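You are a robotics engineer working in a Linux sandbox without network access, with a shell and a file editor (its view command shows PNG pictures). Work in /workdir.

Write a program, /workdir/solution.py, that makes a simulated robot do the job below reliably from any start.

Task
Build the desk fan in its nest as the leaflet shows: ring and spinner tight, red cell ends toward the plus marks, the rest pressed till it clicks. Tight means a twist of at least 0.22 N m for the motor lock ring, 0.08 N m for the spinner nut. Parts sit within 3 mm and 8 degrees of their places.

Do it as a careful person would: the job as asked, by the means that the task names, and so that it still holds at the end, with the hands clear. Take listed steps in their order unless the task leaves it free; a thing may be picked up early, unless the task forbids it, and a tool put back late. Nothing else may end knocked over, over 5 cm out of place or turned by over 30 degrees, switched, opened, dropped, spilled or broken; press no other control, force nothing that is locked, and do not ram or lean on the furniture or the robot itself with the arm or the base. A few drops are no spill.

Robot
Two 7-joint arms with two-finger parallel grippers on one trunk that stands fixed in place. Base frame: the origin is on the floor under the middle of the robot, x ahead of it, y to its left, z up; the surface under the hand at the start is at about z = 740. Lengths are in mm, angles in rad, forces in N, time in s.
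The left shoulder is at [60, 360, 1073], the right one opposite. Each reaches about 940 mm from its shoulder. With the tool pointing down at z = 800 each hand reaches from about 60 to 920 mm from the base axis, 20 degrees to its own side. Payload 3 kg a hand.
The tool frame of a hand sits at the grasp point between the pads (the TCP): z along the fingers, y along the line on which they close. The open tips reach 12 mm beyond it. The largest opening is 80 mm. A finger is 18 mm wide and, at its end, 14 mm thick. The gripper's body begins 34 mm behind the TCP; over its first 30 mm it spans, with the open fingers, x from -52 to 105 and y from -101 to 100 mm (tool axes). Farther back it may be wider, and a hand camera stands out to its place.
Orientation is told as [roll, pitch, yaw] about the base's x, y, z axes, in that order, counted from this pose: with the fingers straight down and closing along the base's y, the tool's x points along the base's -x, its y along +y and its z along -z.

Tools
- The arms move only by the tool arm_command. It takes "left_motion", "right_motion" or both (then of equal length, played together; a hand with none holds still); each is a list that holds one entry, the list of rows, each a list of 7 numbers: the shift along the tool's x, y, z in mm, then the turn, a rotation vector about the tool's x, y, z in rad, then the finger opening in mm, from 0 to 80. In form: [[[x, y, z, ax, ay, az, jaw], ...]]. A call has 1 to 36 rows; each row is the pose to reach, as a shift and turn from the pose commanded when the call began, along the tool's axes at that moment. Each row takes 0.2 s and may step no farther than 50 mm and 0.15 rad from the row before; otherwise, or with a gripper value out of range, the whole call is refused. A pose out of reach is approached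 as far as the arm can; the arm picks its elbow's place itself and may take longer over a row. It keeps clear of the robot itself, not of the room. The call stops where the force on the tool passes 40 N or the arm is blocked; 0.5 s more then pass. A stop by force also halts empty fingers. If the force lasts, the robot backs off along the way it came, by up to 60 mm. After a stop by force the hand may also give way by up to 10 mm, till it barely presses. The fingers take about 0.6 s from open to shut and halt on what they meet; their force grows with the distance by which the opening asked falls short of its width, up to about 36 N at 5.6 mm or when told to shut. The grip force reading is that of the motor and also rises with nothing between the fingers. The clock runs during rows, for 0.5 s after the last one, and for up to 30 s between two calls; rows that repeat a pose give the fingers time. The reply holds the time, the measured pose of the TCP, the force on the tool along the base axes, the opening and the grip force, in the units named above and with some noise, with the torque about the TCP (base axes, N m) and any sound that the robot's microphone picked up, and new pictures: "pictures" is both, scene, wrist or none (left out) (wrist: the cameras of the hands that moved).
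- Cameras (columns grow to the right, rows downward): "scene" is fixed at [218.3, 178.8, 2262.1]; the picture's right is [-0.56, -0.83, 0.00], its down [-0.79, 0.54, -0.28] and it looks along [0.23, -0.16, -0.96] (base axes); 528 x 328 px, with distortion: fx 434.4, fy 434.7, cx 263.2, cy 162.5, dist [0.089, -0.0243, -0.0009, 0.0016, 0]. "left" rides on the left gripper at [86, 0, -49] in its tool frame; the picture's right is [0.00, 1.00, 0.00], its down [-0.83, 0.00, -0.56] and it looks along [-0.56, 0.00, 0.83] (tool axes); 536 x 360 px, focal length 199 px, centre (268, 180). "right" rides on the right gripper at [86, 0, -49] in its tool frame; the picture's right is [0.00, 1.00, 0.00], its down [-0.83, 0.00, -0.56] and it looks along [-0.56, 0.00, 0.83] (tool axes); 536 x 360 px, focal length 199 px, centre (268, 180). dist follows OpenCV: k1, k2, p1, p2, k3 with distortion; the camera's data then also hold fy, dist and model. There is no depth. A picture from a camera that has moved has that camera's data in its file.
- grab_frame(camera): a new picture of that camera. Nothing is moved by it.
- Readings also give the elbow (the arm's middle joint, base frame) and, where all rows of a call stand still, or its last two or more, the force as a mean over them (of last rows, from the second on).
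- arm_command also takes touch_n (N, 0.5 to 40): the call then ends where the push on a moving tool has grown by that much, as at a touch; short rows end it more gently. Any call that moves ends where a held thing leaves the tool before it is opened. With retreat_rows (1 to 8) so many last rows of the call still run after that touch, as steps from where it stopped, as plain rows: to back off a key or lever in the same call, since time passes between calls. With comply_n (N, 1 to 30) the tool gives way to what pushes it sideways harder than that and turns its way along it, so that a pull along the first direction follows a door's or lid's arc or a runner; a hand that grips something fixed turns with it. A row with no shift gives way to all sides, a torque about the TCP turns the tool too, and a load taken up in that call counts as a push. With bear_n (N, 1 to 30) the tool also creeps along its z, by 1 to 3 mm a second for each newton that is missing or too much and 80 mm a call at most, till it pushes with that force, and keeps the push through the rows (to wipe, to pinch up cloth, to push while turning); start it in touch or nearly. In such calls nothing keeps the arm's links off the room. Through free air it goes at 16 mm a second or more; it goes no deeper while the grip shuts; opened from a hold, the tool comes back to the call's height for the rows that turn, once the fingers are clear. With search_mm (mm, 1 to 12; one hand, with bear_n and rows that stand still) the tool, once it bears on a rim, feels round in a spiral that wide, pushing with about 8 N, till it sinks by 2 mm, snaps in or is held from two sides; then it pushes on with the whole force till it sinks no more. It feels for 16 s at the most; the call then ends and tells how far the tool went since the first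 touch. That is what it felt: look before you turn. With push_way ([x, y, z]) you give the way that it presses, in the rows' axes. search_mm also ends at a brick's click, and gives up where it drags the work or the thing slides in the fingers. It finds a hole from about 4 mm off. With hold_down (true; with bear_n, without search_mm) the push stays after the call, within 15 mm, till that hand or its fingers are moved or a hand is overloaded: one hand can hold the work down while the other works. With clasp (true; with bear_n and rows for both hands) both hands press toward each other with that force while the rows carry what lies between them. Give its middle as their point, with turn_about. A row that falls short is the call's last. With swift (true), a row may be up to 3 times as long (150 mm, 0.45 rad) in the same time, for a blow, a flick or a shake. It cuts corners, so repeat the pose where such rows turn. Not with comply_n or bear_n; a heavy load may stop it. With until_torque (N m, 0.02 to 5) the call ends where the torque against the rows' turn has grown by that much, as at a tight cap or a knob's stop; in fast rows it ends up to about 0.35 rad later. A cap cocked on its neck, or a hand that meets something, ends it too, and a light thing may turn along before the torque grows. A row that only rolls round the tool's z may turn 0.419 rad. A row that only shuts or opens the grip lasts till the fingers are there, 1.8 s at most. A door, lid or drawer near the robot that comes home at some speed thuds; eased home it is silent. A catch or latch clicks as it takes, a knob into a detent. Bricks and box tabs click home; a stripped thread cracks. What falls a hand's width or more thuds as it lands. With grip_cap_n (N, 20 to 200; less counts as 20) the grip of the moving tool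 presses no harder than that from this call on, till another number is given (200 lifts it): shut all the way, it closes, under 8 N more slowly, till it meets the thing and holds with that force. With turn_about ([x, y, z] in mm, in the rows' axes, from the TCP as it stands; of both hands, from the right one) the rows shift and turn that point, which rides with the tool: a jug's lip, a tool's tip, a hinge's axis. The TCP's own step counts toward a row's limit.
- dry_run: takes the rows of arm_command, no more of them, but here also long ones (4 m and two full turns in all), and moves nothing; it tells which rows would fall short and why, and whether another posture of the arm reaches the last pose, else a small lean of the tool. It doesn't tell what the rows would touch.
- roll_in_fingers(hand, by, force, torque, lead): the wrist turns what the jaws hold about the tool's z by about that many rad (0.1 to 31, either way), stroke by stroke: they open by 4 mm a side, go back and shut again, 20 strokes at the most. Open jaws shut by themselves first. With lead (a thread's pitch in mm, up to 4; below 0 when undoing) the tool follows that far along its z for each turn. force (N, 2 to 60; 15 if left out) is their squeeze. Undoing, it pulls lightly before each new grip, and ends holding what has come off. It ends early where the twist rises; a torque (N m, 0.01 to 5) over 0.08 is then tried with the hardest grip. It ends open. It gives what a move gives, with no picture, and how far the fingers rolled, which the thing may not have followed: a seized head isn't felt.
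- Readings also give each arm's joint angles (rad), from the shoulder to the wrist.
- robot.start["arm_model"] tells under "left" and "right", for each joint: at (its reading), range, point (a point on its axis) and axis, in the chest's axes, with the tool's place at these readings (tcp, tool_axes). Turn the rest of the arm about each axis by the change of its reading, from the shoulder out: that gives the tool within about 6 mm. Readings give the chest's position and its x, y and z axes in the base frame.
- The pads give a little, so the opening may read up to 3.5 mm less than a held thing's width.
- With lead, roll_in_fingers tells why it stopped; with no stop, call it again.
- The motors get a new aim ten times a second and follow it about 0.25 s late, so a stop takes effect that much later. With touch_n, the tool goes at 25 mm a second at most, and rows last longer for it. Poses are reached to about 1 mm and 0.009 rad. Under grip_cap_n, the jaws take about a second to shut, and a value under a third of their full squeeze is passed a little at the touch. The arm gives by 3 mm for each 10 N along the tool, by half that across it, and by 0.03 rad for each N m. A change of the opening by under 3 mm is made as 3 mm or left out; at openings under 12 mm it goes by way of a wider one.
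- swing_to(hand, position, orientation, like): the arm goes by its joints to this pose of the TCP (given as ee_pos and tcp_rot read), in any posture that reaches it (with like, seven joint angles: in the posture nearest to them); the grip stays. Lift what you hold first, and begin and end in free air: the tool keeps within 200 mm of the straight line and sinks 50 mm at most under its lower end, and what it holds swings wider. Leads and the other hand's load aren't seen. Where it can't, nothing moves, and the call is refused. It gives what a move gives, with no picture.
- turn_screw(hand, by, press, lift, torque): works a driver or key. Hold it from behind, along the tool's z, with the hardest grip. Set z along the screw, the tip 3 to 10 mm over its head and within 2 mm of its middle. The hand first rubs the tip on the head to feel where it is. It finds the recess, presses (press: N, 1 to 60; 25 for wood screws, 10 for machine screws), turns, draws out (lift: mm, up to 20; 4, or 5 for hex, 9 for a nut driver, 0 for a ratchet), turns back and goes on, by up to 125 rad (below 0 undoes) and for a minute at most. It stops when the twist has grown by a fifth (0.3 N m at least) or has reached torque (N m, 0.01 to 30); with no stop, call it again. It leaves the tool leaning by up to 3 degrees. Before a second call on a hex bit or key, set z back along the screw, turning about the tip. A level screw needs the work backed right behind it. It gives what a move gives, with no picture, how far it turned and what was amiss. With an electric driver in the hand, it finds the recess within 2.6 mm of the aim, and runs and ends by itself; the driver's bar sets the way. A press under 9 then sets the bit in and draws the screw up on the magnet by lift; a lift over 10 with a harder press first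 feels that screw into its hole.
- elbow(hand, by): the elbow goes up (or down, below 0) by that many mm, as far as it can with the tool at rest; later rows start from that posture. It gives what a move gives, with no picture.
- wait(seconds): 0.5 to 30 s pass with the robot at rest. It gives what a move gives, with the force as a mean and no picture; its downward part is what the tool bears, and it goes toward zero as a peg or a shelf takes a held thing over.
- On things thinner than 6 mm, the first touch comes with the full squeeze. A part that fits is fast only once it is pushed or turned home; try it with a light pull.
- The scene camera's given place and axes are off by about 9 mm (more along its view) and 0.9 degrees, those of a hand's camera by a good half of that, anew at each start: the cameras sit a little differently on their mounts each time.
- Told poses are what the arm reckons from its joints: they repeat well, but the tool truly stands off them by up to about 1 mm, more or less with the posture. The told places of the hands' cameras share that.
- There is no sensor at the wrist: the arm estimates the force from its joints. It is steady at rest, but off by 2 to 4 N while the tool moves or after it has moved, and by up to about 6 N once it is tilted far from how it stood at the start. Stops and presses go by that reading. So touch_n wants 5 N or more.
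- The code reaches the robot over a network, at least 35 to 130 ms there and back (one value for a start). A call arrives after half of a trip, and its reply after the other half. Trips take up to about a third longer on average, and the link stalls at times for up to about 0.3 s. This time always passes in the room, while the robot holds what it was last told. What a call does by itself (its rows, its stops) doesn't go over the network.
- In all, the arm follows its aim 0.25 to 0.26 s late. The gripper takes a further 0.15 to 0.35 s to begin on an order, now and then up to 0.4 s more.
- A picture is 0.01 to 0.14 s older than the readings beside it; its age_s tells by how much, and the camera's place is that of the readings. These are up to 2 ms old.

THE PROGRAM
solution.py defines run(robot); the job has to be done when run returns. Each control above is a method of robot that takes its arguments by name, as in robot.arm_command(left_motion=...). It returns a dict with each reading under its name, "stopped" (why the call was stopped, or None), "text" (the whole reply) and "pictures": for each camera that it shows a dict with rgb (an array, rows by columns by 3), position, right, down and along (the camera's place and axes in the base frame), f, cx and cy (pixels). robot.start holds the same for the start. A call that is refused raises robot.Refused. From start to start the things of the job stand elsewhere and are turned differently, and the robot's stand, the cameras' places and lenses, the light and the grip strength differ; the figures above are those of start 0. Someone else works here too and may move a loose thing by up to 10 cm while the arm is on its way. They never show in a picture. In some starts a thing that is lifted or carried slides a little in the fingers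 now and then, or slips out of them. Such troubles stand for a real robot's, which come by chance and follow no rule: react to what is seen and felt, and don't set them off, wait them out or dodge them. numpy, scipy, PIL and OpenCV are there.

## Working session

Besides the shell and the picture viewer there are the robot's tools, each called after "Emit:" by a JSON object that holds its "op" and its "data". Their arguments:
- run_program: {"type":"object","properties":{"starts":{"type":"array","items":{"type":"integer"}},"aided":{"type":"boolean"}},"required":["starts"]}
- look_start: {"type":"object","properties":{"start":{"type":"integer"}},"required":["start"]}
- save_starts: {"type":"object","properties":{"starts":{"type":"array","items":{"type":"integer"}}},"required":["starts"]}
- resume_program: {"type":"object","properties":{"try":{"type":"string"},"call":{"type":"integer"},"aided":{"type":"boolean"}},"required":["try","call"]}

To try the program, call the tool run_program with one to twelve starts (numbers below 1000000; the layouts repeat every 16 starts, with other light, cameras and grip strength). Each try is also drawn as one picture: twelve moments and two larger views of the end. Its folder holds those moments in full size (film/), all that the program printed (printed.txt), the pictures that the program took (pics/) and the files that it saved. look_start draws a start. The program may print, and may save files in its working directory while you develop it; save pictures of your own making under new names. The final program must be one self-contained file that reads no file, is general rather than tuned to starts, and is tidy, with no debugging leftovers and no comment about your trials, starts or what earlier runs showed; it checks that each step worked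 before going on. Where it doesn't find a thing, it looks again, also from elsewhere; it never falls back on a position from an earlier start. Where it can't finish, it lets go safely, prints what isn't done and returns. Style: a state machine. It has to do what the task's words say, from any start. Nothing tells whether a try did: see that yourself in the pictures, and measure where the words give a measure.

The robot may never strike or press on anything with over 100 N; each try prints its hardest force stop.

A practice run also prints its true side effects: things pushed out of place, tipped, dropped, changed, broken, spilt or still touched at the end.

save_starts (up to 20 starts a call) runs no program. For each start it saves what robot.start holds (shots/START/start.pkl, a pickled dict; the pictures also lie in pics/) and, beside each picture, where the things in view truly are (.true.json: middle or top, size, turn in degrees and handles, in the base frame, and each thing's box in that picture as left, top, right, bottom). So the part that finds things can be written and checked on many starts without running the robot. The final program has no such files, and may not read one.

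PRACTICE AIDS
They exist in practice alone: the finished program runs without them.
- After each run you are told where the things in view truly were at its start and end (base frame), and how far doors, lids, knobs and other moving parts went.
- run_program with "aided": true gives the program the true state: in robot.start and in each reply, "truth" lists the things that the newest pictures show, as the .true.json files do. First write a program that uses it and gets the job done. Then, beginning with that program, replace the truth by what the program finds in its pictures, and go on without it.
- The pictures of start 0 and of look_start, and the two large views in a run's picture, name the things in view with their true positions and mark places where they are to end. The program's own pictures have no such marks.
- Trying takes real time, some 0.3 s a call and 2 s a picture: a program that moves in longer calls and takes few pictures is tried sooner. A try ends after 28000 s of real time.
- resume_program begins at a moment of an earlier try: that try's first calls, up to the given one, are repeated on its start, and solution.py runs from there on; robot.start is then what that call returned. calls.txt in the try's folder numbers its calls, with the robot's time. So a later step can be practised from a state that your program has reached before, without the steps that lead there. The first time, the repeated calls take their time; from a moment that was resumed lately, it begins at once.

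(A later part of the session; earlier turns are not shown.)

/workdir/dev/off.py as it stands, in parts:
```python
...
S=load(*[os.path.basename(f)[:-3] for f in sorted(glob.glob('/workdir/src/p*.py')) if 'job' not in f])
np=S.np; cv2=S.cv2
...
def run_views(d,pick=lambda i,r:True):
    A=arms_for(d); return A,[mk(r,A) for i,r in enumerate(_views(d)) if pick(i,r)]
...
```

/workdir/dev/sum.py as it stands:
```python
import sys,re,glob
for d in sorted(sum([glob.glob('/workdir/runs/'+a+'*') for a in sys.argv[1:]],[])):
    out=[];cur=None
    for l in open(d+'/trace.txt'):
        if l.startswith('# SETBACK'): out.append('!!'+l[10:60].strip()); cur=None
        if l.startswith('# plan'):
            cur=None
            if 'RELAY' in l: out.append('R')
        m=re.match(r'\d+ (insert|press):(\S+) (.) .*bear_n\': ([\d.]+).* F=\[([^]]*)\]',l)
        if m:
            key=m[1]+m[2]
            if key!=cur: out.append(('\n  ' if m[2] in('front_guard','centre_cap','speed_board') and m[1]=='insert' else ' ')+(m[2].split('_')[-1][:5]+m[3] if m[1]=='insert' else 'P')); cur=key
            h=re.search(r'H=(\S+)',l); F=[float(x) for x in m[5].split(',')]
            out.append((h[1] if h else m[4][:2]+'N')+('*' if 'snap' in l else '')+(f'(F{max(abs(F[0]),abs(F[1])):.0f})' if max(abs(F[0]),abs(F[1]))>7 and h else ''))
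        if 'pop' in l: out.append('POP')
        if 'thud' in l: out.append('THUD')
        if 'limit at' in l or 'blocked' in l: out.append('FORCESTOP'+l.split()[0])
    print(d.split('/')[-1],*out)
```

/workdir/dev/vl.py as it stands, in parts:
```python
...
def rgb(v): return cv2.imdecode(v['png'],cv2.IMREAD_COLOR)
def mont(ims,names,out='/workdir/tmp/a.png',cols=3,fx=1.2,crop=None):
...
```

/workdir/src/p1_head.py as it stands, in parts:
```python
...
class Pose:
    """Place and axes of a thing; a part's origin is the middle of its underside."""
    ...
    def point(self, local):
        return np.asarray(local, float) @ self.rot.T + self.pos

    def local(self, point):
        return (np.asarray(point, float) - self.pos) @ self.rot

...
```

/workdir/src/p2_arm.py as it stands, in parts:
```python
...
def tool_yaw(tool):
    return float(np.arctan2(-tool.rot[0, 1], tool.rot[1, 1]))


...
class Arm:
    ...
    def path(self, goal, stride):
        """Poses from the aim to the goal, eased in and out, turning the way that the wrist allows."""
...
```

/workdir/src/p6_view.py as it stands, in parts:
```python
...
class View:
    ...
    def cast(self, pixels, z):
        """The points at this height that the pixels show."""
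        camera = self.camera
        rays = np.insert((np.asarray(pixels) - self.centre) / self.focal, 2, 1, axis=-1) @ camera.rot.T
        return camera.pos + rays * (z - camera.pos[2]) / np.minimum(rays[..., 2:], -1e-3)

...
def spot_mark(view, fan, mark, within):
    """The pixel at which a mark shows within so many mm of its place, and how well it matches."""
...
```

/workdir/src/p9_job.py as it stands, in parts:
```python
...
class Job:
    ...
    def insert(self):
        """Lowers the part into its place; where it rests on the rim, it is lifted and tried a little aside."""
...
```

Emit:
{"op": "run_program", "data": {"starts": [112,113,114,115,116,117,118,119,120,121,122,123]}}

```text
start 112: the program ran to its end; ended at 1025 s after 421 calls; force stops 0; side effects: none; picture: runs/028_start112/film.png
truly, at the start (base frame, mm): fan motor middle [481.0, -200.0, 769.0], turned -37.0 degrees; fan propeller middle [781.0, -308.0, 750.0], turned -28.0 degrees; front guard middle [743.0, 258.0, 763.0], turned -1.0 degrees; speed board middle [515.0, -441.0, 756.0], turned -13.0 degrees; motor lock ring middle [473.0, 69.0, 750.0], turned 131.0 degrees; spinner nut middle [549.0, -358.0, 747.0], turned 152.0 degrees; centre cap middle [477.0, 180.0, 745.0], turned -65.0 degrees; retaining cap middle [511.0, -25.0, 746.0], turned -92.0 degrees; retaining cap middle [586.0, 197.0, 746.0], turned 98.0 degrees; retaining cap middle [637.0, -156.0, 746.0], turned -41.0 degrees; retaining cap middle [569.0, 269.0, 746.0], turned -85.0 degrees; battery cell middle [685.0, -173.0, 749.0], turned -89.0 degrees; battery cell middle [452.0, -63.0, 749.0], turned -47.0 degrees; foot cover middle [628.0, 484.0, 750.0], turned -102.0 degrees; speed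 knob middle [625.0, 308.0, 748.0], turned -134.0 degrees; desk fan cell holder middle [615.0, -315.0, 745.0], turned -90.0 degrees
truly, at the end (base frame, mm): fan propeller middle [688.0, 31.0, 788.0], turned 2.0 degrees; front guard middle [686.0, 30.0, 809.0], turned 0.0 degrees; motor lock ring middle [686.0, 30.0, 766.0], turned 79.0 degrees; centre cap middle [686.0, 30.0, 832.0], turned -64.0 degrees; retaining cap middle [624.0, 92.0, 797.0], turned -153.0 degrees; retaining cap middle [747.0, 92.0, 797.0], turned 99.0 degrees; retaining cap middle [747.0, -31.0, 797.0], turned -39.0 degrees; retaining cap middle [624.0, -31.0, 797.0], turned -111.0 degrees; foot cover middle [562.0, 30.0, 766.0], turned -90.0 degrees; speed knob middle [562.0, 31.0, 784.0], turned -163.0 degrees; desk fan cell holder middle [615.0, -315.0, 745.0], turned -90.0 degrees
The fan is built.
clock 1024.7 calls 421

start 113: the program ran to its end; ended at 1036 s after 437 calls; force stops 0; side effects: none; picture: runs/028_start113/film.png
truly, at the start (base frame, mm): fan motor middle [772.0, 66.0, 769.0], turned -24.0 degrees; fan propeller middle [690.0, -89.0, 750.0], turned -167.0 degrees; front guard middle [715.0, 393.0, 763.0], turned 18.0 degrees; speed board middle [465.0, -181.0, 756.0], turned -74.0 degrees; motor lock ring middle [811.0, -125.0, 750.0], turned -109.0 degrees; spinner nut middle [518.0, -119.0, 747.0], turned -62.0 degrees; centre cap middle [543.0, 615.0, 745.0], turned -66.0 degrees; retaining cap middle [568.0, 464.0, 746.0], turned 109.0 degrees; retaining cap middle [421.0, 207.0, 746.0], turned -1.0 degrees; retaining cap middle [495.0, 424.0, 746.0], turned -135.0 degrees; retaining cap middle [421.0, 13.0, 746.0], turned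 161.0 degrees; battery cell middle [652.0, -275.0, 749.0], turned -104.0 degrees; battery cell middle [525.0, -26.0, 749.0], turned -19.0 degrees; foot cover middle [477.0, 527.0, 750.0], turned -174.0 degrees; speed knob middle [409.0, 373.0, 748.0], turned 116.0 degrees; desk fan body middle [598.0, 130.0, 773.0], turned -90.0 degrees
truly, at the end (base frame, mm): fan propeller middle [633.0, 128.0, 788.0], turned -152.0 degrees; front guard middle [635.0, 129.0, 809.0], turned 0.0 degrees; motor lock ring middle [636.0, 129.0, 766.0], turned -100.0 degrees; centre cap middle [635.0, 129.0, 832.0], turned -112.0 degrees; retaining cap middle [574.0, 68.0, 797.0], turned 64.0 degrees; retaining cap middle [697.0, 191.0, 797.0], turned 14.0 degrees; retaining cap middle [574.0, 191.0, 797.0], turned -165.0 degrees; retaining cap middle [697.0, 68.0, 797.0], turned 174.0 degrees; foot cover middle [512.0, 129.0, 766.0], turned 90.0 degrees; speed knob middle [512.0, 129.0, 784.0], turned 87.0 degrees
The fan is built.
clock 1036.2 calls 437

start 114: the program ran to its end; ended at 1149 s after 489 calls; force stops 0; side effects: none; picture: runs/028_start114/film.png
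truly, at the start (base frame, mm): fan motor middle [493.0, -249.0, 769.0], turned -58.0 degrees; fan propeller middle [731.0, -146.0, 750.0], turned -19.0 degrees; front guard middle [638.0, 311.0, 763.0], turned -83.0 degrees; speed board middle [759.0, -305.0, 756.0], turned -28.0 degrees; motor lock ring middle [498.0, -128.0, 750.0], turned 37.0 degrees; spinner nut middle [420.0, -102.0, 747.0], turned 152.0 degrees; centre cap middle [418.0, 392.0, 745.0], turned 155.0 degrees; retaining cap middle [457.0, 317.0, 746.0], turned 174.0 degrees; retaining cap middle [748.0, 294.0, 746.0], turned 164.0 degrees; retaining cap middle [619.0, -89.0, 746.0], turned 26.0 degrees; retaining cap middle [518.0, 231.0, 746.0], turned -104.0 degrees; battery cell middle [483.0, -394.0, 749.0], turned -30.0 degrees; battery cell middle [439.0, -299.0, 749.0], turned -82.0 degrees; foot cover middle [632.0, 519.0, 750.0], turned -111.0 degrees; speed knob middle [512.0, 284.0, 748.0], turned -72.0 degrees; desk fan body middle [598.0, 80.0, 773.0], turned -90.0 degrees
truly, at the end (base frame, mm): fan propeller middle [637.0, 80.0, 788.0], turned -5.0 degrees; front guard middle [635.0, 79.0, 809.0], turned -90.0 degrees; motor lock ring middle [635.0, 80.0, 766.0], turned 32.0 degrees; centre cap middle [635.0, 79.0, 832.0], turned 125.0 degrees; retaining cap middle [573.0, 18.0, 797.0], turned 144.0 degrees; retaining cap middle [696.0, 141.0, 797.0], turned 165.0 degrees; retaining cap middle [696.0, 18.0, 797.0], turned 27.0 degrees; retaining cap middle [573.0, 141.0, 797.0], turned -104.0 degrees; foot cover middle [511.0, 80.0, 766.0], turned -90.0 degrees; speed knob middle [511.0, 79.0, 784.0], turned -87.0 degrees
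battery cell: it is not where it was seen
battery cell: it is nowhere to be seen
The fan is built.
clock 1148.7 calls 489

start 115: the program ran to its end; ended at 1147 s after 481 calls; force stops 0; side effects: none; picture: runs/028_start115/film.png
truly, at the start (base frame, mm): fan motor middle [584.0, -191.0, 769.0], turned 47.0 degrees; fan propeller middle [853.0, -239.0, 750.0], turned -10.0 degrees; front guard middle [781.0, 219.0, 763.0], turned 85.0 degrees; speed board middle [892.0, -356.0, 756.0], turned 59.0 degrees; motor lock ring middle [505.0, -222.0, 750.0], turned 90.0 degrees; spinner nut middle [734.0, -416.0, 747.0], turned -26.0 degrees; centre cap middle [589.0, 182.0, 745.0], turned 112.0 degrees; retaining cap middle [651.0, 209.0, 746.0], turned -37.0 degrees; retaining cap middle [855.0, 99.0, 746.0], turned 172.0 degrees; retaining cap middle [513.0, 172.0, 746.0], turned -36.0 degrees; retaining cap middle [509.0, 25.0, 746.0], turned -150.0 degrees; battery cell middle [522.0, -132.0, 749.0], turned 61.0 degrees; battery cell middle [604.0, -290.0, 749.0], turned -92.0 degrees; foot cover middle [757.0, 446.0, 750.0], turned -73.0 degrees; speed knob middle [544.0, 235.0, 748.0], turned 44.0 degrees; desk fan cell holder middle [665.0, -365.0, 745.0], turned -90.0 degrees
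truly, at the end (base frame, mm): fan propeller middle [738.0, -20.0, 788.0], turned 1.0 degrees; front guard middle [736.0, -20.0, 809.0], turned 90.0 degrees; motor lock ring middle [736.0, -20.0, 766.0], turned 90.0 degrees; centre cap middle [736.0, -20.0, 832.0], turned 97.0 degrees; retaining cap middle [674.0, 41.0, 797.0], turned -53.0 degrees; retaining cap middle [674.0, -82.0, 797.0], turned -52.0 degrees; retaining cap middle [797.0, -82.0, 797.0], turned -166.0 degrees; foot cover middle [612.0, -20.0, 766.0], turned -90.0 degrees; speed knob middle [612.0, -20.0, 784.0], turned 28.0 degrees; desk fan cell holder middle [665.0, -365.0, 745.0], turned -90.0 degrees
fan propeller: it is not where it was seen
The fan is built.
clock 1147.1 calls 481

start 116: the program ran to its end; ended at 1044 s after 453 calls; force stops 0; side effects: none; picture: runs/028_start116/film.png
truly, at the start (base frame, mm): fan motor middle [465.0, -244.0, 769.0], turned 104.0 degrees; fan propeller middle [655.0, -250.0, 750.0], turned -90.0 degrees; front guard middle [566.0, 212.0, 763.0], turned -82.0 degrees; speed board middle [778.0, -325.0, 756.0], turned 37.0 degrees; motor lock ring middle [592.0, -461.0, 750.0], turned -83.0 degrees; spinner nut middle [378.0, -336.0, 747.0], turned 53.0 degrees; centre cap middle [439.0, 225.0, 745.0], turned -46.0 degrees; retaining cap middle [350.0, 38.0, 746.0], turned 111.0 degrees; retaining cap middle [389.0, -167.0, 746.0], turned -139.0 degrees; retaining cap middle [357.0, 92.0, 746.0], turned 72.0 degrees; retaining cap middle [685.0, 326.0, 746.0], turned 17.0 degrees; battery cell middle [746.0, -164.0, 749.0], turned -97.0 degrees; battery cell middle [426.0, -464.0, 749.0], turned -115.0 degrees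; foot cover middle [505.0, 411.0, 750.0], turned 155.0 degrees; speed knob middle [352.0, 149.0, 748.0], turned 42.0 degrees; desk fan body middle [548.0, -20.0, 773.0], turned -90.0 degrees
truly, at the end (base frame, mm): fan propeller middle [585.0, -23.0, 788.0], turned -76.0 degrees; front guard middle [585.0, -20.0, 809.0], turned -91.0 degrees; speed board middle [461.0, -19.0, 771.0], turned 90.0 degrees; motor lock ring middle [585.0, -20.0, 766.0], turned -58.0 degrees; spinner nut middle [585.0, -20.0, 806.0], turned 84.0 degrees; centre cap middle [585.0, -20.0, 832.0], turned -63.0 degrees; retaining cap middle [646.0, -82.0, 797.0], turned -124.0 degrees; retaining cap middle [523.0, -81.0, 797.0], turned 71.0 degrees; retaining cap middle [647.0, 41.0, 797.0], turned -13.0 degrees; foot cover middle [461.0, -20.0, 766.0], turned 90.0 degrees; speed knob middle [461.0, -19.0, 784.0], turned 26.0 degrees; desk fan cell holder middle [515.0, -365.0, 745.0], turned -90.0 degrees
The fan is built.
clock 1043.7 calls 453

start 117: the program ran to its end; ended at 1110 s after 464 calls; force stops 0; side effects: none; picture: runs/028_start117/film.png
truly, at the start (base frame, mm): fan motor middle [515.0, 29.0, 769.0], turned -4.0 degrees; fan propeller middle [801.0, -154.0, 750.0], turned 125.0 degrees; front guard middle [836.0, 306.0, 763.0], turned -85.0 degrees; speed board middle [820.0, -291.0, 756.0], turned 60.0 degrees; motor lock ring middle [673.0, -139.0, 750.0], turned -178.0 degrees; spinner nut middle [544.0, -278.0, 747.0], turned 86.0 degrees; centre cap middle [683.0, 542.0, 745.0], turned 8.0 degrees; retaining cap middle [639.0, 229.0, 746.0], turned -26.0 degrees; retaining cap middle [604.0, 390.0, 746.0], turned 151.0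 degrees; retaining cap middle [542.0, 370.0, 746.0], turned 46.0 degrees; retaining cap middle [507.0, 235.0, 746.0], turned 8.0 degrees; battery cell middle [545.0, -201.0, 749.0], turned -72.0 degrees; battery cell middle [745.0, -396.0, 749.0], turned 112.0 degrees; foot cover middle [687.0, 446.0, 750.0], turned 3.0 degrees; speed knob middle [681.0, 327.0, 748.0], turned -133.0 degrees; desk fan cell holder middle [665.0, -265.0, 745.0], turned -90.0 degrees
truly, at the end (base frame, mm): fan propeller middle [733.0, 81.0, 788.0], turned 140.0 degrees; front guard middle [736.0, 78.0, 809.0], turned -90.0 degrees; motor lock ring middle [735.0, 79.0, 766.0], turned -177.0 degrees; centre cap middle [736.0, 78.0, 832.0], turned -37.0 degrees; retaining cap middle [797.0, 140.0, 797.0], turned -56.0 degrees; retaining cap middle [674.0, 141.0, 797.0], turned -179.0 degrees; retaining cap middle [674.0, 18.0, 797.0], turned 14.0 degrees; retaining cap middle [797.0, 17.0, 797.0], turned -38.0 degrees; foot cover middle [611.0, 79.0, 766.0], turned -90.0 degrees; speed knob middle [612.0, 79.0, 784.0], turned -163.0 degrees
The fan is built.
clock 1110.0 calls 464

start 118: the program ran to its end; ended at 1108 s after 480 calls; force stops 0; side effects: none; picture: runs/028_start118/film.png
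truly, at the start (base frame, mm): fan motor middle [426.0, -73.0, 769.0], turned 150.0 degrees; fan propeller middle [619.0, -106.0, 750.0], turned -137.0 degrees; front guard middle [544.0, 352.0, 763.0], turned -85.0 degrees; speed board middle [367.0, -146.0, 756.0], turned -132.0 degrees; motor lock ring middle [567.0, -316.0, 750.0], turned 135.0 degrees; spinner nut middle [311.0, -141.0, 747.0], turned -85.0 degrees; centre cap middle [321.0, 345.0, 745.0], turned -113.0 degrees; retaining cap middle [342.0, -7.0, 746.0], turned -40.0 degrees; retaining cap middle [396.0, 390.0, 746.0], turned 142.0 degrees; retaining cap middle [659.0, 303.0, 746.0], turned 166.0 degrees; retaining cap middle [339.0, 297.0, 746.0], turned -56.0 degrees; battery cell middle [485.0, -109.0, 749.0], turned -77.0 degrees; battery cell middle [378.0, -359.0, 749.0], turned 25.0 degrees; foot cover middle [460.0, 527.0, 750.0], turned -169.0 degrees; speed knob middle [417.0, 290.0, 748.0], turned 58.0 degrees; desk fan cell holder middle [465.0, -215.0, 745.0], turned -90.0 degrees
truly, at the end (base frame, mm): fan propeller middle [534.0, 127.0, 788.0], turned -121.0 degrees; front guard middle [536.0, 131.0, 809.0], turned -90.0 degrees; speed board middle [412.0, 130.0, 771.0], turned -90.0 degrees; motor lock ring middle [536.0, 130.0, 766.0], turned 164.0 degrees; centre cap middle [536.0, 131.0, 832.0], turned -144.0 degrees; retaining cap middle [597.0, 69.0, 797.0], turned 8.0 degrees; retaining cap middle [474.0, 69.0, 797.0], turned 8.0 degrees; retaining cap middle [597.0, 192.0, 797.0], turned 153.0 degrees; retaining cap middle [474.0, 192.0, 797.0], turned -72.0 degrees; foot cover middle [412.0, 131.0, 766.0], turned 90.0 degrees; speed knob middle [412.0, 130.0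, 784.0], turned 73.0 degrees
foot cover: the part slipped out of the fingers
The fan is built.
clock 1107.8 calls 480

start 119: the program ran to its end; ended at 1186 s after 477 calls; force stops 0; side effects: none; picture: runs/028_start119/film.png
truly, at the start (base frame, mm): fan motor middle [462.0, 121.0, 769.0], turned 121.0 degrees; fan propeller middle [702.0, -30.0, 750.0], turned -75.0 degrees; front guard middle [785.0, 408.0, 763.0], turned -67.0 degrees; speed board middle [748.0, -153.0, 756.0], turned -75.0 degrees; motor lock ring middle [867.0, -183.0, 750.0], turned -15.0 degrees; spinner nut middle [730.0, -227.0, 747.0], turned -99.0 degrees; centre cap middle [592.0, 432.0, 745.0], turned 73.0 degrees; retaining cap middle [498.0, 375.0, 746.0], turned 96.0 degrees; retaining cap middle [483.0, 205.0, 746.0], turned -133.0 degrees; retaining cap middle [512.0, 519.0, 746.0], turned -153.0 degrees; retaining cap middle [485.0, 475.0, 746.0], turned 79.0 degrees; battery cell middle [829.0, 61.0, 749.0], turned 32.0 degrees; battery cell middle [504.0, -66.0, 749.0], turned 54.0 degrees; foot cover middle [596.0, 593.0, 750.0], turned -71.0 degrees; speed knob middle [733.0, 560.0, 748.0], turned -134.0 degrees; desk fan body middle [648.0, 180.0, 773.0], turned -90.0 degrees
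truly, at the end (base frame, mm): fan propeller middle [687.0, 177.0, 788.0], turned -60.0 degrees; front guard middle [686.0, 179.0, 809.0], turned -90.0 degrees; speed board middle [748.0, -153.0, 756.0], turned -75.0 degrees; motor lock ring middle [685.0, 179.0, 766.0], turned 11.0 degrees; spinner nut middle [686.0, 179.0, 806.0], turned -82.0 degrees; centre cap middle [686.0, 179.0, 832.0], turned 42.0 degrees; retaining cap middle [747.0, 117.0, 797.0], turned 77.0 degrees; retaining cap middle [747.0, 241.0, 797.0], turned -118.0 degrees; retaining cap middle [624.0, 118.0, 797.0], turned 163.0 degrees; retaining cap middle [624.0, 241.0, 797.0], turned 50.0 degrees; battery cell middle [831.0, 62.0, 749.0], turned 8.0 degrees; battery cell middle [561.0, 120.0, 759.0], turned -90.0 degrees; foot cover middle [596.0, 593.0, 750.0], turned -71.0 degrees; speed knob middle [733.0, 560.0, 748.0], turned -134.0 degrees
battery cell: it is not where it was seen
battery cell: the part slipped out of the fingers
battery cell: the fan's body is not where it was
battery cell: the fan's body is not where it was
battery cell: the fan's body is not where it was
battery cell: the fan's body is not where it was
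battery cell: the fan's body is not where it was
battery cell: the fan's body is not where it was
Not done: battery cell, speed board, foot cover, speed knob
clock 1186.4 calls 477

start 120: the program ran to its end; ended at 1103 s after 454 calls; force stops 0; side effects: none; picture: runs/028_start120/film.png
truly, at the start (base frame, mm): fan motor middle [429.0, -135.0, 769.0], turned 79.0 degrees; fan propeller middle [741.0, -112.0, 750.0], turned -29.0 degrees; front guard middle [709.0, 360.0, 763.0], turned -92.0 degrees; speed board middle [559.0, -40.0, 756.0], turned -59.0 degrees; motor lock ring middle [434.0, 69.0, 750.0], turned 60.0 degrees; spinner nut middle [448.0, -208.0, 747.0], turned -68.0 degrees; centre cap middle [421.0, 355.0, 745.0], turned 147.0 degrees; retaining cap middle [487.0, 474.0, 746.0], turned -13.0 degrees; retaining cap middle [554.0, 280.0, 746.0], turned 178.0 degrees; retaining cap middle [518.0, 427.0, 746.0], turned -177.0 degrees; retaining cap middle [406.0, 444.0, 746.0], turned -60.0 degrees; battery cell middle [603.0, -353.0, 749.0], turned -37.0 degrees; battery cell middle [754.0, -313.0, 749.0], turned -62.0 degrees; foot cover middle [651.0, 497.0, 750.0], turned -2.0 degrees; speed knob middle [481.0, 263.0, 748.0], turned 29.0 degrees; desk fan cell holder middle [565.0, -215.0, 745.0], turned -90.0 degrees
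truly, at the end (base frame, mm): fan propeller middle [638.0, 129.0, 788.0], turned -13.0 degrees; front guard middle [636.0, 129.0, 809.0], turned -90.0 degrees; speed board middle [512.0, 129.0, 771.0], turned -90.0 degrees; motor lock ring middle [636.0, 129.0, 766.0], turned 35.0 degrees; centre cap middle [636.0, 129.0, 832.0], turned 132.0 degrees; retaining cap middle [574.0, 191.0, 797.0], turned -42.0 degrees; retaining cap middle [697.0, 191.0, 797.0], turned 147.0 degrees; retaining cap middle [697.0, 68.0, 797.0], turned 153.0 degrees; retaining cap middle [574.0, 68.0, 797.0], turned -105.0 degrees; foot cover middle [512.0, 129.0, 766.0], turned -90.0 degrees; speed knob middle [512.0, 129.0, 784.0], turned 88.0 degrees
motor lock ring: it is not where it was seen
The fan is built.
clock 1102.5 calls 454

start 121: the program ran to its end; ended at 1069 s after 433 calls; force stops 0; side effects: none; picture: runs/028_start121/film.png
truly, at the start (base frame, mm): fan motor middle [425.0, 284.0, 769.0], turned 172.0 degrees; fan propeller middle [609.0, -114.0, 750.0], turned -72.0 degrees; front guard middle [614.0, 356.0, 763.0], turned 180.0 degrees; speed board middle [629.0, -283.0, 756.0], turned 70.0 degrees; motor lock ring middle [452.0, -113.0, 750.0], turned 51.0 degrees; spinner nut middle [301.0, -192.0, 747.0], turned 172.0 degrees; centre cap middle [330.0, 214.0, 745.0], turned 79.0 degrees; retaining cap middle [363.0, 432.0, 746.0], turned -15.0 degrees; retaining cap middle [412.0, -20.0, 746.0], turned -159.0 degrees; retaining cap middle [422.0, 413.0, 746.0], turned -41.0 degrees; retaining cap middle [473.0, 302.0, 746.0], turned 162.0 degrees; battery cell middle [655.0, 13.0, 749.0], turned -101.0 degrees; battery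 cell middle [383.0, -312.0, 749.0], turned 172.0 degrees; foot cover middle [499.0, 494.0, 750.0], turned 169.0 degrees; speed knob middle [344.0, 328.0, 748.0], turned 35.0 degrees; desk fan body middle [498.0, 130.0, 773.0], turned -90.0 degrees
truly, at the end (base frame, mm): fan propeller middle [537.0, 127.0, 788.0], turned -58.0 degrees; front guard middle [534.0, 130.0, 809.0], turned 180.0 degrees; speed board middle [629.0, -283.0, 756.0], turned 70.0 degrees; motor lock ring middle [535.0, 130.0, 766.0], turned 47.0 degrees; spinner nut middle [535.0, 130.0, 806.0], turned -137.0 degrees; centre cap middle [534.0, 130.0, 832.0], turned 33.0 degrees; retaining cap middle [473.0, 69.0, 797.0], turned -165.0 degrees; retaining cap middle [596.0, 68.0, 797.0], turned -145.0 degrees; retaining cap middle [474.0, 192.0, 797.0], turned -72.0 degrees; retaining cap middle [597.0, 191.0, 797.0], turned 147.0 degrees; battery cell middle [411.0, 71.0, 759.0], turned -91.0 degrees; battery cell middle [383.0, -312.0, 749.0], turned 172.0 degrees; foot cover middle [499.0, 494.0, 750.0], turned 169.0 degrees; speed knob middle [344.0, 328.0, 748.0], turned 35.0 degrees
battery cell: the fan's body is not where it was
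battery cell: the fan's body is not where it was
battery cell: the fan's body is not where it was
battery cell: the fan's body is not where it was
battery cell: the fan's body is not where it was
battery cell: the fan's body is not where it was
battery cell: the fan's body is not where it was
Not done: battery cell, speed board, foot cover, speed knob
clock 1068.7 calls 433

start 122: the program ran to its end; ended at 1437 s after 600 calls; force stops 0; side effects: none; picture: runs/028_start122/film.png
truly, at the start (base frame, mm): fan motor middle [418.0, -44.0, 769.0], turned -61.0 degrees; fan propeller middle [767.0, -171.0, 750.0], turned 170.0 degrees; front guard middle [692.0, 234.0, 763.0], turned 96.0 degrees; speed board middle [472.0, -132.0, 756.0], turned -3.0 degrees; motor lock ring middle [415.0, 69.0, 750.0], turned 27.0 degrees; spinner nut middle [566.0, -229.0, 747.0], turned 154.0 degrees; centre cap middle [398.0, 185.0, 745.0], turned -4.0 degrees; retaining cap middle [451.0, 390.0, 746.0], turned -25.0 degrees; retaining cap middle [382.0, 7.0, 746.0], turned -119.0 degrees; retaining cap middle [495.0, -193.0, 746.0], turned -51.0 degrees; retaining cap middle [544.0, 254.0, 746.0], turned 17.0 degrees; battery cell middle [787.0, -350.0, 749.0], turned -60.0 degrees; battery cell middle [420.0, -310.0, 749.0], turned 46.0 degrees; foot cover middle [648.0, 387.0, 750.0], turned 9.0 degrees; speed knob middle [651.0, 495.0, 748.0], turned 52.0 degrees; desk fan body middle [598.0, 30.0, 773.0], turned -90.0 degrees
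truly, at the end (base frame, mm): fan propeller middle [632.0, 29.0, 788.0], turned -175.0 degrees; front guard middle [635.0, 29.0, 809.0], turned 90.0 degrees; centre cap middle [635.0, 29.0, 832.0], turned -4.0 degrees; retaining cap middle [573.0, -32.0, 797.0], turned -71.0 degrees; retaining cap middle [573.0, 91.0, 797.0], turned -104.0 degrees; retaining cap middle [696.0, -32.0, 797.0], turned -35.0 degrees; foot cover middle [511.0, 29.0, 766.0], turned -90.0 degrees; speed knob middle [511.0, 29.0, 784.0], turned 7.0 degrees; desk fan cell holder middle [565.0, -315.0, 745.0], turned -90.0 degrees
retaining cap: it is not where it was seen
retaining cap: the left hand does not get where it should
The fan is built.
clock 1436.7 calls 600

start 123: the program ran to its end; ended at 1072 s after 439 calls; force stops 0; side effects: none; picture: runs/028_start123/film.png
truly, at the start (base frame, mm): fan motor middle [693.0, -275.0, 769.0], turned -31.0 degrees; fan propeller middle [862.0, -260.0, 750.0], turned 117.0 degrees; front guard middle [663.0, 295.0, 763.0], turned -84.0 degrees; speed board middle [705.0, -140.0, 756.0], turned -93.0 degrees; motor lock ring middle [541.0, -203.0, 750.0], turned 149.0 degrees; spinner nut middle [463.0, -85.0, 747.0], turned 142.0 degrees; centre cap middle [683.0, 488.0, 745.0], turned -108.0 degrees; retaining cap middle [445.0, -31.0, 746.0], turned 16.0 degrees; retaining cap middle [517.0, 193.0, 746.0], turned -125.0 degrees; retaining cap middle [467.0, 225.0, 746.0], turned 17.0 degrees; retaining cap middle [817.0, 80.0, 746.0], turned -135.0 degrees; battery cell middle [619.0, -206.0, 749.0], turned 105.0 degrees; battery cell middle [509.0, -301.0, 749.0], turned 56.0 degrees; foot cover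 middle [531.0, 366.0, 750.0], turned -90.0 degrees; speed knob middle [450.0, 86.0, 748.0], turned -135.0 degrees; desk fan cell holder middle [615.0, -315.0, 745.0], turned -90.0 degrees
truly, at the end (base frame, mm): fan propeller middle [682.0, 29.0, 788.0], turned 178.0 degrees; front guard middle [686.0, 30.0, 809.0], turned -90.0 degrees; speed board middle [562.0, 29.0, 771.0], turned -90.0 degrees; motor lock ring middle [686.0, 30.0, 766.0], turned 141.0 degrees; spinner nut middle [686.0, 29.0, 806.0], turned 145.0 degrees; centre cap middle [686.0, 30.0, 832.0], turned -153.0 degrees; retaining cap middle [747.0, -32.0, 797.0], turned 2.0 degrees; retaining cap middle [624.0, -32.0, 797.0], turned -12.0 degrees; retaining cap middle [747.0, 91.0, 798.0], turned -89.0 degrees; foot cover middle [562.0, 30.0, 766.0], turned -90.0 degrees; speed knob middle [562.0, 29.0, 784.0], turned -135.0 degrees; desk fan cell holder middle [615.0, -315.0, 745.0], turned -90.0 degrees
The fan is built.
clock 1071.8 calls 439
```

```bash
cd /workdir; python3 dev/sum.py 028 | grep -A4 "119\|121\|122"; grep "measure:battery\|^# fan\|plan" runs/028_start121/trace.txt | tail -28 | cut -c1-200; cat dev/vl.py
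```

```text
028_start119  motorl -0.2 -0.2  P 8N R  ringl 4.4  P 8N  propel 0.3 0.3  P 8N R  nutl 5.7  P 8N 
  guardl 0.2 0.1  P 8N  capl 0.1 -0.9*  capl 1.3 -0.5*  capl 0.9 -0.2*  capl 0.1 -1.1* 
  capl 1.3 0.2* !!approach it is not where it was seen  celll 6.1  P 8N 22N* R !!carry the part slipped out of the fingers !!measure the fan's body is not where it was !!measure the fan's body is not where it was !!measure the fan's body is not where it was !!measure the fan's body is not where it was !!measure the fan's body is not where it was !!measure the fan's body is not where it was
028_start120  motorl -0.1 -0.1  P 8N !!approach it is not where it was seen  ringr 4.5  P 8N  proper 0.0 0.0  P 8N  nutr 5.3  P 8N 
  guardl -0.0 -0.1  P 8N  capl 0.3 -1.3*  capl 0.7 -1.2*  capl 0.2 -0.7*  capl 0.1 -0.9* 
--
028_start121  motorr -0.1 -0.1  P 8N  ringr 3.7  P 8N  propel -0.2 -0.1  P 8N  nutl 5.7  P 8N 
  guardl -0.4 -0.5  P 8N  capl -0.3 -1.2*  capl -1.0* -1.0  capl -0.8* -0.8  capl 1.9 0.5* 
  capr 0.3 -0.4*  cellr 6.0  P 8N 22N* !!measure the fan's body is not where it was !!measure the fan's body is not where it was !!measure the fan's body is not where it was !!measure the fan's body is not where it was !!measure the fan's body is not where it was !!measure the fan's body is not where it was !!measure the fan's body is not where it was
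028_start122  motorr -0.3 -0.3  P 8N  ringl 3.7  P 8N  proper -0.2 -0.3  P 8N  nutr 5.6  P 8N 
  guardl -0.0 -0.1  P 8N !!approach it is not where it was seen  capl -1.3* -1.3 !!approach the left hand does not get where it shoul  capl -1.4* -2.4  capl 1.5 0.8*  capl -0.2* -0.2 
  capl -0.0 -1.2* R  celll 5.3  P 8N*  cellr 6.1  P 8N 22N* 
  boardl 7.9 -0.6 -0.6  P 8N  coverl 0.6  P 8N 30N*  knobl -0.4 -0.9*
028_start123  motorr 0.3 0.1  P 8N  ringr 3.9  P 8N  proper 0.0 0.0  P 8N  nutr 5.4  P 8N 
# plan 0 left final [ 382. -312.  758.] 18 34.0 yaw 3.00 pitch 0.00 -> [413. 188. 750.] yaw -1.58 cost 1.7 cpu 0.0
325 measure:battery_cell l t=820.8 n=14  p=[410.4, 108.1, 889.7] r=[-0.002, 0.007, -1.585] F=[1.8, -0.2, -0.2] Tz=-0.07 w=79.9 q3=0.873 
326 measure:battery_cell l t=821.8 n=2 {'pictures': 'wrist'} p=[410.5, 109.1, 859.5] r=[0.002, -0.002, -1.581] F=[0.7, 0.8, 1.6] Tz=0.02 w=79.9 q3=0.822 
327 measure:battery_cell l t=823.0 n=3 {'pictures': 'wrist'} p=[422.4, 70.3, 879.2] r=[0.002, 0.002, -1.367] F=[-0.2, -0.3, -1.2] Tz=-0.03 w=79.9 q3=0.805 
# plan 0 left final [ 382. -312.  758.] 18 34.0 yaw 3.01 pitch 0.00 -> [413. 188. 750.] yaw -1.58 cost 1.7 cpu 0.0
342 measure:battery_cell l t=861.8 n=14  p=[409.8, 108.2, 889.8] r=[0.0, 0.002, -1.581] F=[1.0, -0.8, -0.4] Tz=0.05 w=79.9 q3=0.073 
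343 measure:battery_cell l t=862.7 n=2 {'pictures': 'wrist'} p=[410.5, 108.5, 860.6] r=[0.002, 0.0, -1.581] F=[-0.5, 0.3, 0.6] Tz=0.11 w=79.9 q3=0.073 
344 measure:battery_cell l t=863.9 n=3 {'pictures': 'wrist'} p=[422.6, 69.9, 880.4] r=[0.002, 0.0, -1.371] F=[0.5, -1.5, 0.5] Tz=-0.06 w=79.9 q3=0.086 
# plan 0 left final [ 381. -312.  758.] 18 34.0 yaw 3.00 pitch 0.00 -> [413. 188. 750.] yaw -1.58 cost 1.7 cpu 0.0
359 measure:battery_cell l t=901.4 n=14  p=[409.5, 108.4, 890.6] r=[0.002, 0.0, -1.581] F=[1.7, 0.4, 0.6] Tz=-0.07 w=79.9 q3=0.08 
360 measure:battery_cell l t=902.4 n=2 {'pictures': 'wrist'} p=[410.8, 109.4, 860.2] r=[0.002, -0.002, -1.58] F=[1.6, -0.1, 0.0] Tz=0.0 w=79.9 q3=0.079 
361 measure:battery_cell l t=903.6 n=3 {'pictures': 'wrist'} p=[422.4, 70.0, 880.0] r=[0.002, -0.001, -1.372] F=[0.7, -0.8, 0.0] Tz=0.0 w=79.9 q3=0.091 
# plan 0 left final [ 382. -313.  758.] 18 34.0 yaw 3.01 pitch 0.00 -> [413. 188. 750.] yaw -1.58 cost 1.7 cpu 0.0
376 measure:battery_cell l t=940.6 n=14  p=[410.6, 108.6, 890.0] r=[0.0, 0.003, -1.578] F=[1.3, 0.6, 0.4] Tz=0.0 w=79.9 q3=0.098 
377 measure:battery_cell l t=941.6 n=2 {'pictures': 'wrist'} p=[410.6, 108.8, 859.6] r=[0.002, 0.002, -1.585] F=[-0.3, -1.3, -0.4] Tz=0.06 w=79.9 q3=0.098 
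378 measure:battery_cell l t=942.8 n=3 {'pictures': 'wrist'} p=[422.3, 69.9, 879.8] r=[0.002, 0.002, -1.37] F=[1.4, -0.2, -0.1] Tz=0.01 w=79.9 q3=0.108 
# plan 0 left final [ 382. -312.  758.] 18 34.0 yaw 3.00 pitch 0.00 -> [413. 188. 750.] yaw -1.58 cost 1.7 cpu 0.0
393 measure:battery_cell l t=980.8 n=14  p=[411.0, 108.4, 889.4] r=[-0.002, 0.002, -1.58] F=[0.9, -0.2, 0.5] Tz=0.04 w=79.9 q3=0.068 
394 measure:battery_cell l t=981.8 n=2 {'pictures': 'wrist'} p=[411.0, 108.7, 859.9] r=[0.0, 0.0, -1.58] F=[1.0, 0.0, 0.3] Tz=-0.03 w=79.9 q3=0.068 
395 measure:battery_cell l t=983.0 n=3 {'pictures': 'wrist'} p=[423.2, 69.5, 879.6] r=[-0.002, 0.002, -1.372] F=[0.6, -0.8, 0.9] Tz=0.05 w=79.9 q3=0.08 
# plan 0 left final [ 382. -312.  758.] 18 34.0 yaw 3.01 pitch 0.00 -> [413. 188. 750.] yaw -1.58 cost 1.7 cpu 0.0
410 measure:battery_cell l t=1020.4 n=14  p=[410.8, 108.7, 889.7] r=[-0.004, -0.001, -1.58] F=[1.2, -1.3, 0.4] Tz=0.03 w=79.9 q3=0.096 
411 measure:battery_cell l t=1021.3 n=2 {'pictures': 'wrist'} p=[410.7, 108.2, 859.8] r=[0.004, 0.001, -1.579] F=[1.4, 0.1, 0.9] Tz=0.0 w=79.9 q3=0.094 
412 measure:battery_cell l t=1022.5 n=3 {'pictures': 'wrist'} p=[422.8, 69.9, 880.5] r=[0.003, 0.002, -1.37] F=[-0.5, 1.8, 1.2] Tz=-0.03 w=79.9 q3=0.105 
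# plan 0 left final [ 381. -312.  758.] 18 34.0 yaw 3.00 pitch 0.00 -> [413. 188. 750.] yaw -1.58 cost 1.7 cpu 0.0
427 measure:battery_cell l t=1060.4 n=14  p=[409.4, 107.9, 890.7] r=[0.003, -0.002, -1.588] F=[-0.4, -0.8, 0.3] Tz=0.13 w=79.9 q3=0.08 
428 measure:battery_cell l t=1061.3 n=2 {'pictures': 'wrist'} p=[410.5, 108.3, 860.1] r=[0.002, -0.002, -1.578] F=[0.6, -1.7, 0.4] Tz=-0.02 w=79.9 q3=0.079 
429 measure:battery_cell l t=1062.5 n=3 {'pictures': 'wrist'} p=[422.8, 69.4, 880.3] r=[0.004, 0.0, -1.367] F=[1.4, 0.3, 0.9] Tz=0.0 w=79.9 q3=0.089 
import pickle,cv2,numpy as np
def views(d):
    out=[]
    with open(f'/workdir/runs/{d}/views.pkl','rb') as f:
        while True:
            try: r=pickle.load(f)
            except EOFError: break
            out.append(r)
    return out
def rgb(v): return cv2.imdecode(v['png'],cv2.IMREAD_COLOR)
def mont(ims,names,out='/workdir/tmp/a.png',cols=3,fx=1.2,crop=None):
    L=[]
    for im,n in zip(ims,names):
        im=np.ascontiguousarray(im[...,::-1])
        if crop: im=im[crop[1]:crop[3],crop[0]:crop[2]]
        im=cv2.resize(im,None,fx=fx,fy=fx,interpolation=cv2.INTER_CUBIC); cv2.putText(im,str(n),(5,16),0,0.5,(0,255,255),1); L.append(im)
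    while len(L)%cols: L.append(np.zeros_like(L[0]))
    cv2.imwrite(out,np.vstack([np.hstack(L[i:i+cols]) for i in range(0,len(L),cols)]))
```

```bash
cd /workdir; cat > tmp/t_m.py <<'EOF'
import sys; sys.path.insert(0,'/workdir/dev')
from off import *
ims=[];names=[]
for d in ('028_start119','028_start121'):
    A,V=run_views(d,lambda i,r:r['tag'].startswith('measure:battery') and r['ndone']==11)
    for v in V[:6]:
        fan=S.Pose(*v.rec['fan'])
        marks=[m for m in S.PLUS_MARKS+S.MINUS_MARKS if abs(m.point[1]+59)>33]
        res=[S.spot_mark(v,fan,m,3) for m in marks]
        print(d,v.rec['ncall'],v.arm.side,round(S.tool_yaw(v.tool),2),[(m.channel,round(float(s),2),np.round(fan.local(v.cast(p,748.8))-m.point,1)[:2]) for m,(p,s) in zip(marks,res)])
    for v in V[:2]:
        im=v.rgb.astype(np.uint8).copy(); ims.append(im); names.append(d+str(v.rec['ncall']))
mont(ims,names,cols=2,fx=1.3)
EOF
python3 tmp/t_m.py
```

```text
028_start119 393 left -1.13 [('red', 0.0, array([0.3, 0.2])), ('dark', -0.0, array([-2.8, -2.8]))]
028_start119 409 left -1.13 [('red', 0.98, array([0.3, 0.1])), ('dark', -0.0, array([-2.8, -2.8]))]
028_start119 425 left -1.13 [('red', 0.97, array([0.2, 0.2])), ('dark', -0.0, array([-2.8, -2.8]))]
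028_start119 441 left -1.13 [('red', 0.0, array([0.2, 0.1])), ('dark', -0.0, array([ 1.2, -2.8]))]
028_start119 457 left -1.13 [('red', 0.98, array([0.2, 0.1])), ('dark', -0.0, array([-2.8, -2.8]))]
028_start119 473 left -1.13 [('red', 0.98, array([0.4, 0. ])), ('dark', -0.0, array([-2.8, -2.8]))]
028_start121 326 left -1.58 [('red', 0.99, array([-0.5,  1.2])), ('dark', 0.0, array([-0.5,  1.3]))]
028_start121 327 left -1.37 [('red', 0.0, array([ 1.2, -2.1])), ('dark', -0.0, array([2.8, 2.8]))]
028_start121 343 left -1.58 [('red', 0.99, array([-0.1,  1.1])), ('dark', 0.0, array([-0.2,  1.9]))]
028_start121 344 left -1.37 [('red', 0.0, array([-2.1,  2.8])), ('dark', -0.0, array([2.8, 2.8]))]
028_start121 360 left -1.58 [('red', 0.99, array([-0.5,  1.2])), ('dark', 0.0, array([-0.6,  1.1]))]
028_start121 361 left -1.37 [('red', 0.0, array([2.8, 2.8])), ('dark', -0.0, array([-2.8, -2.8]))]
```

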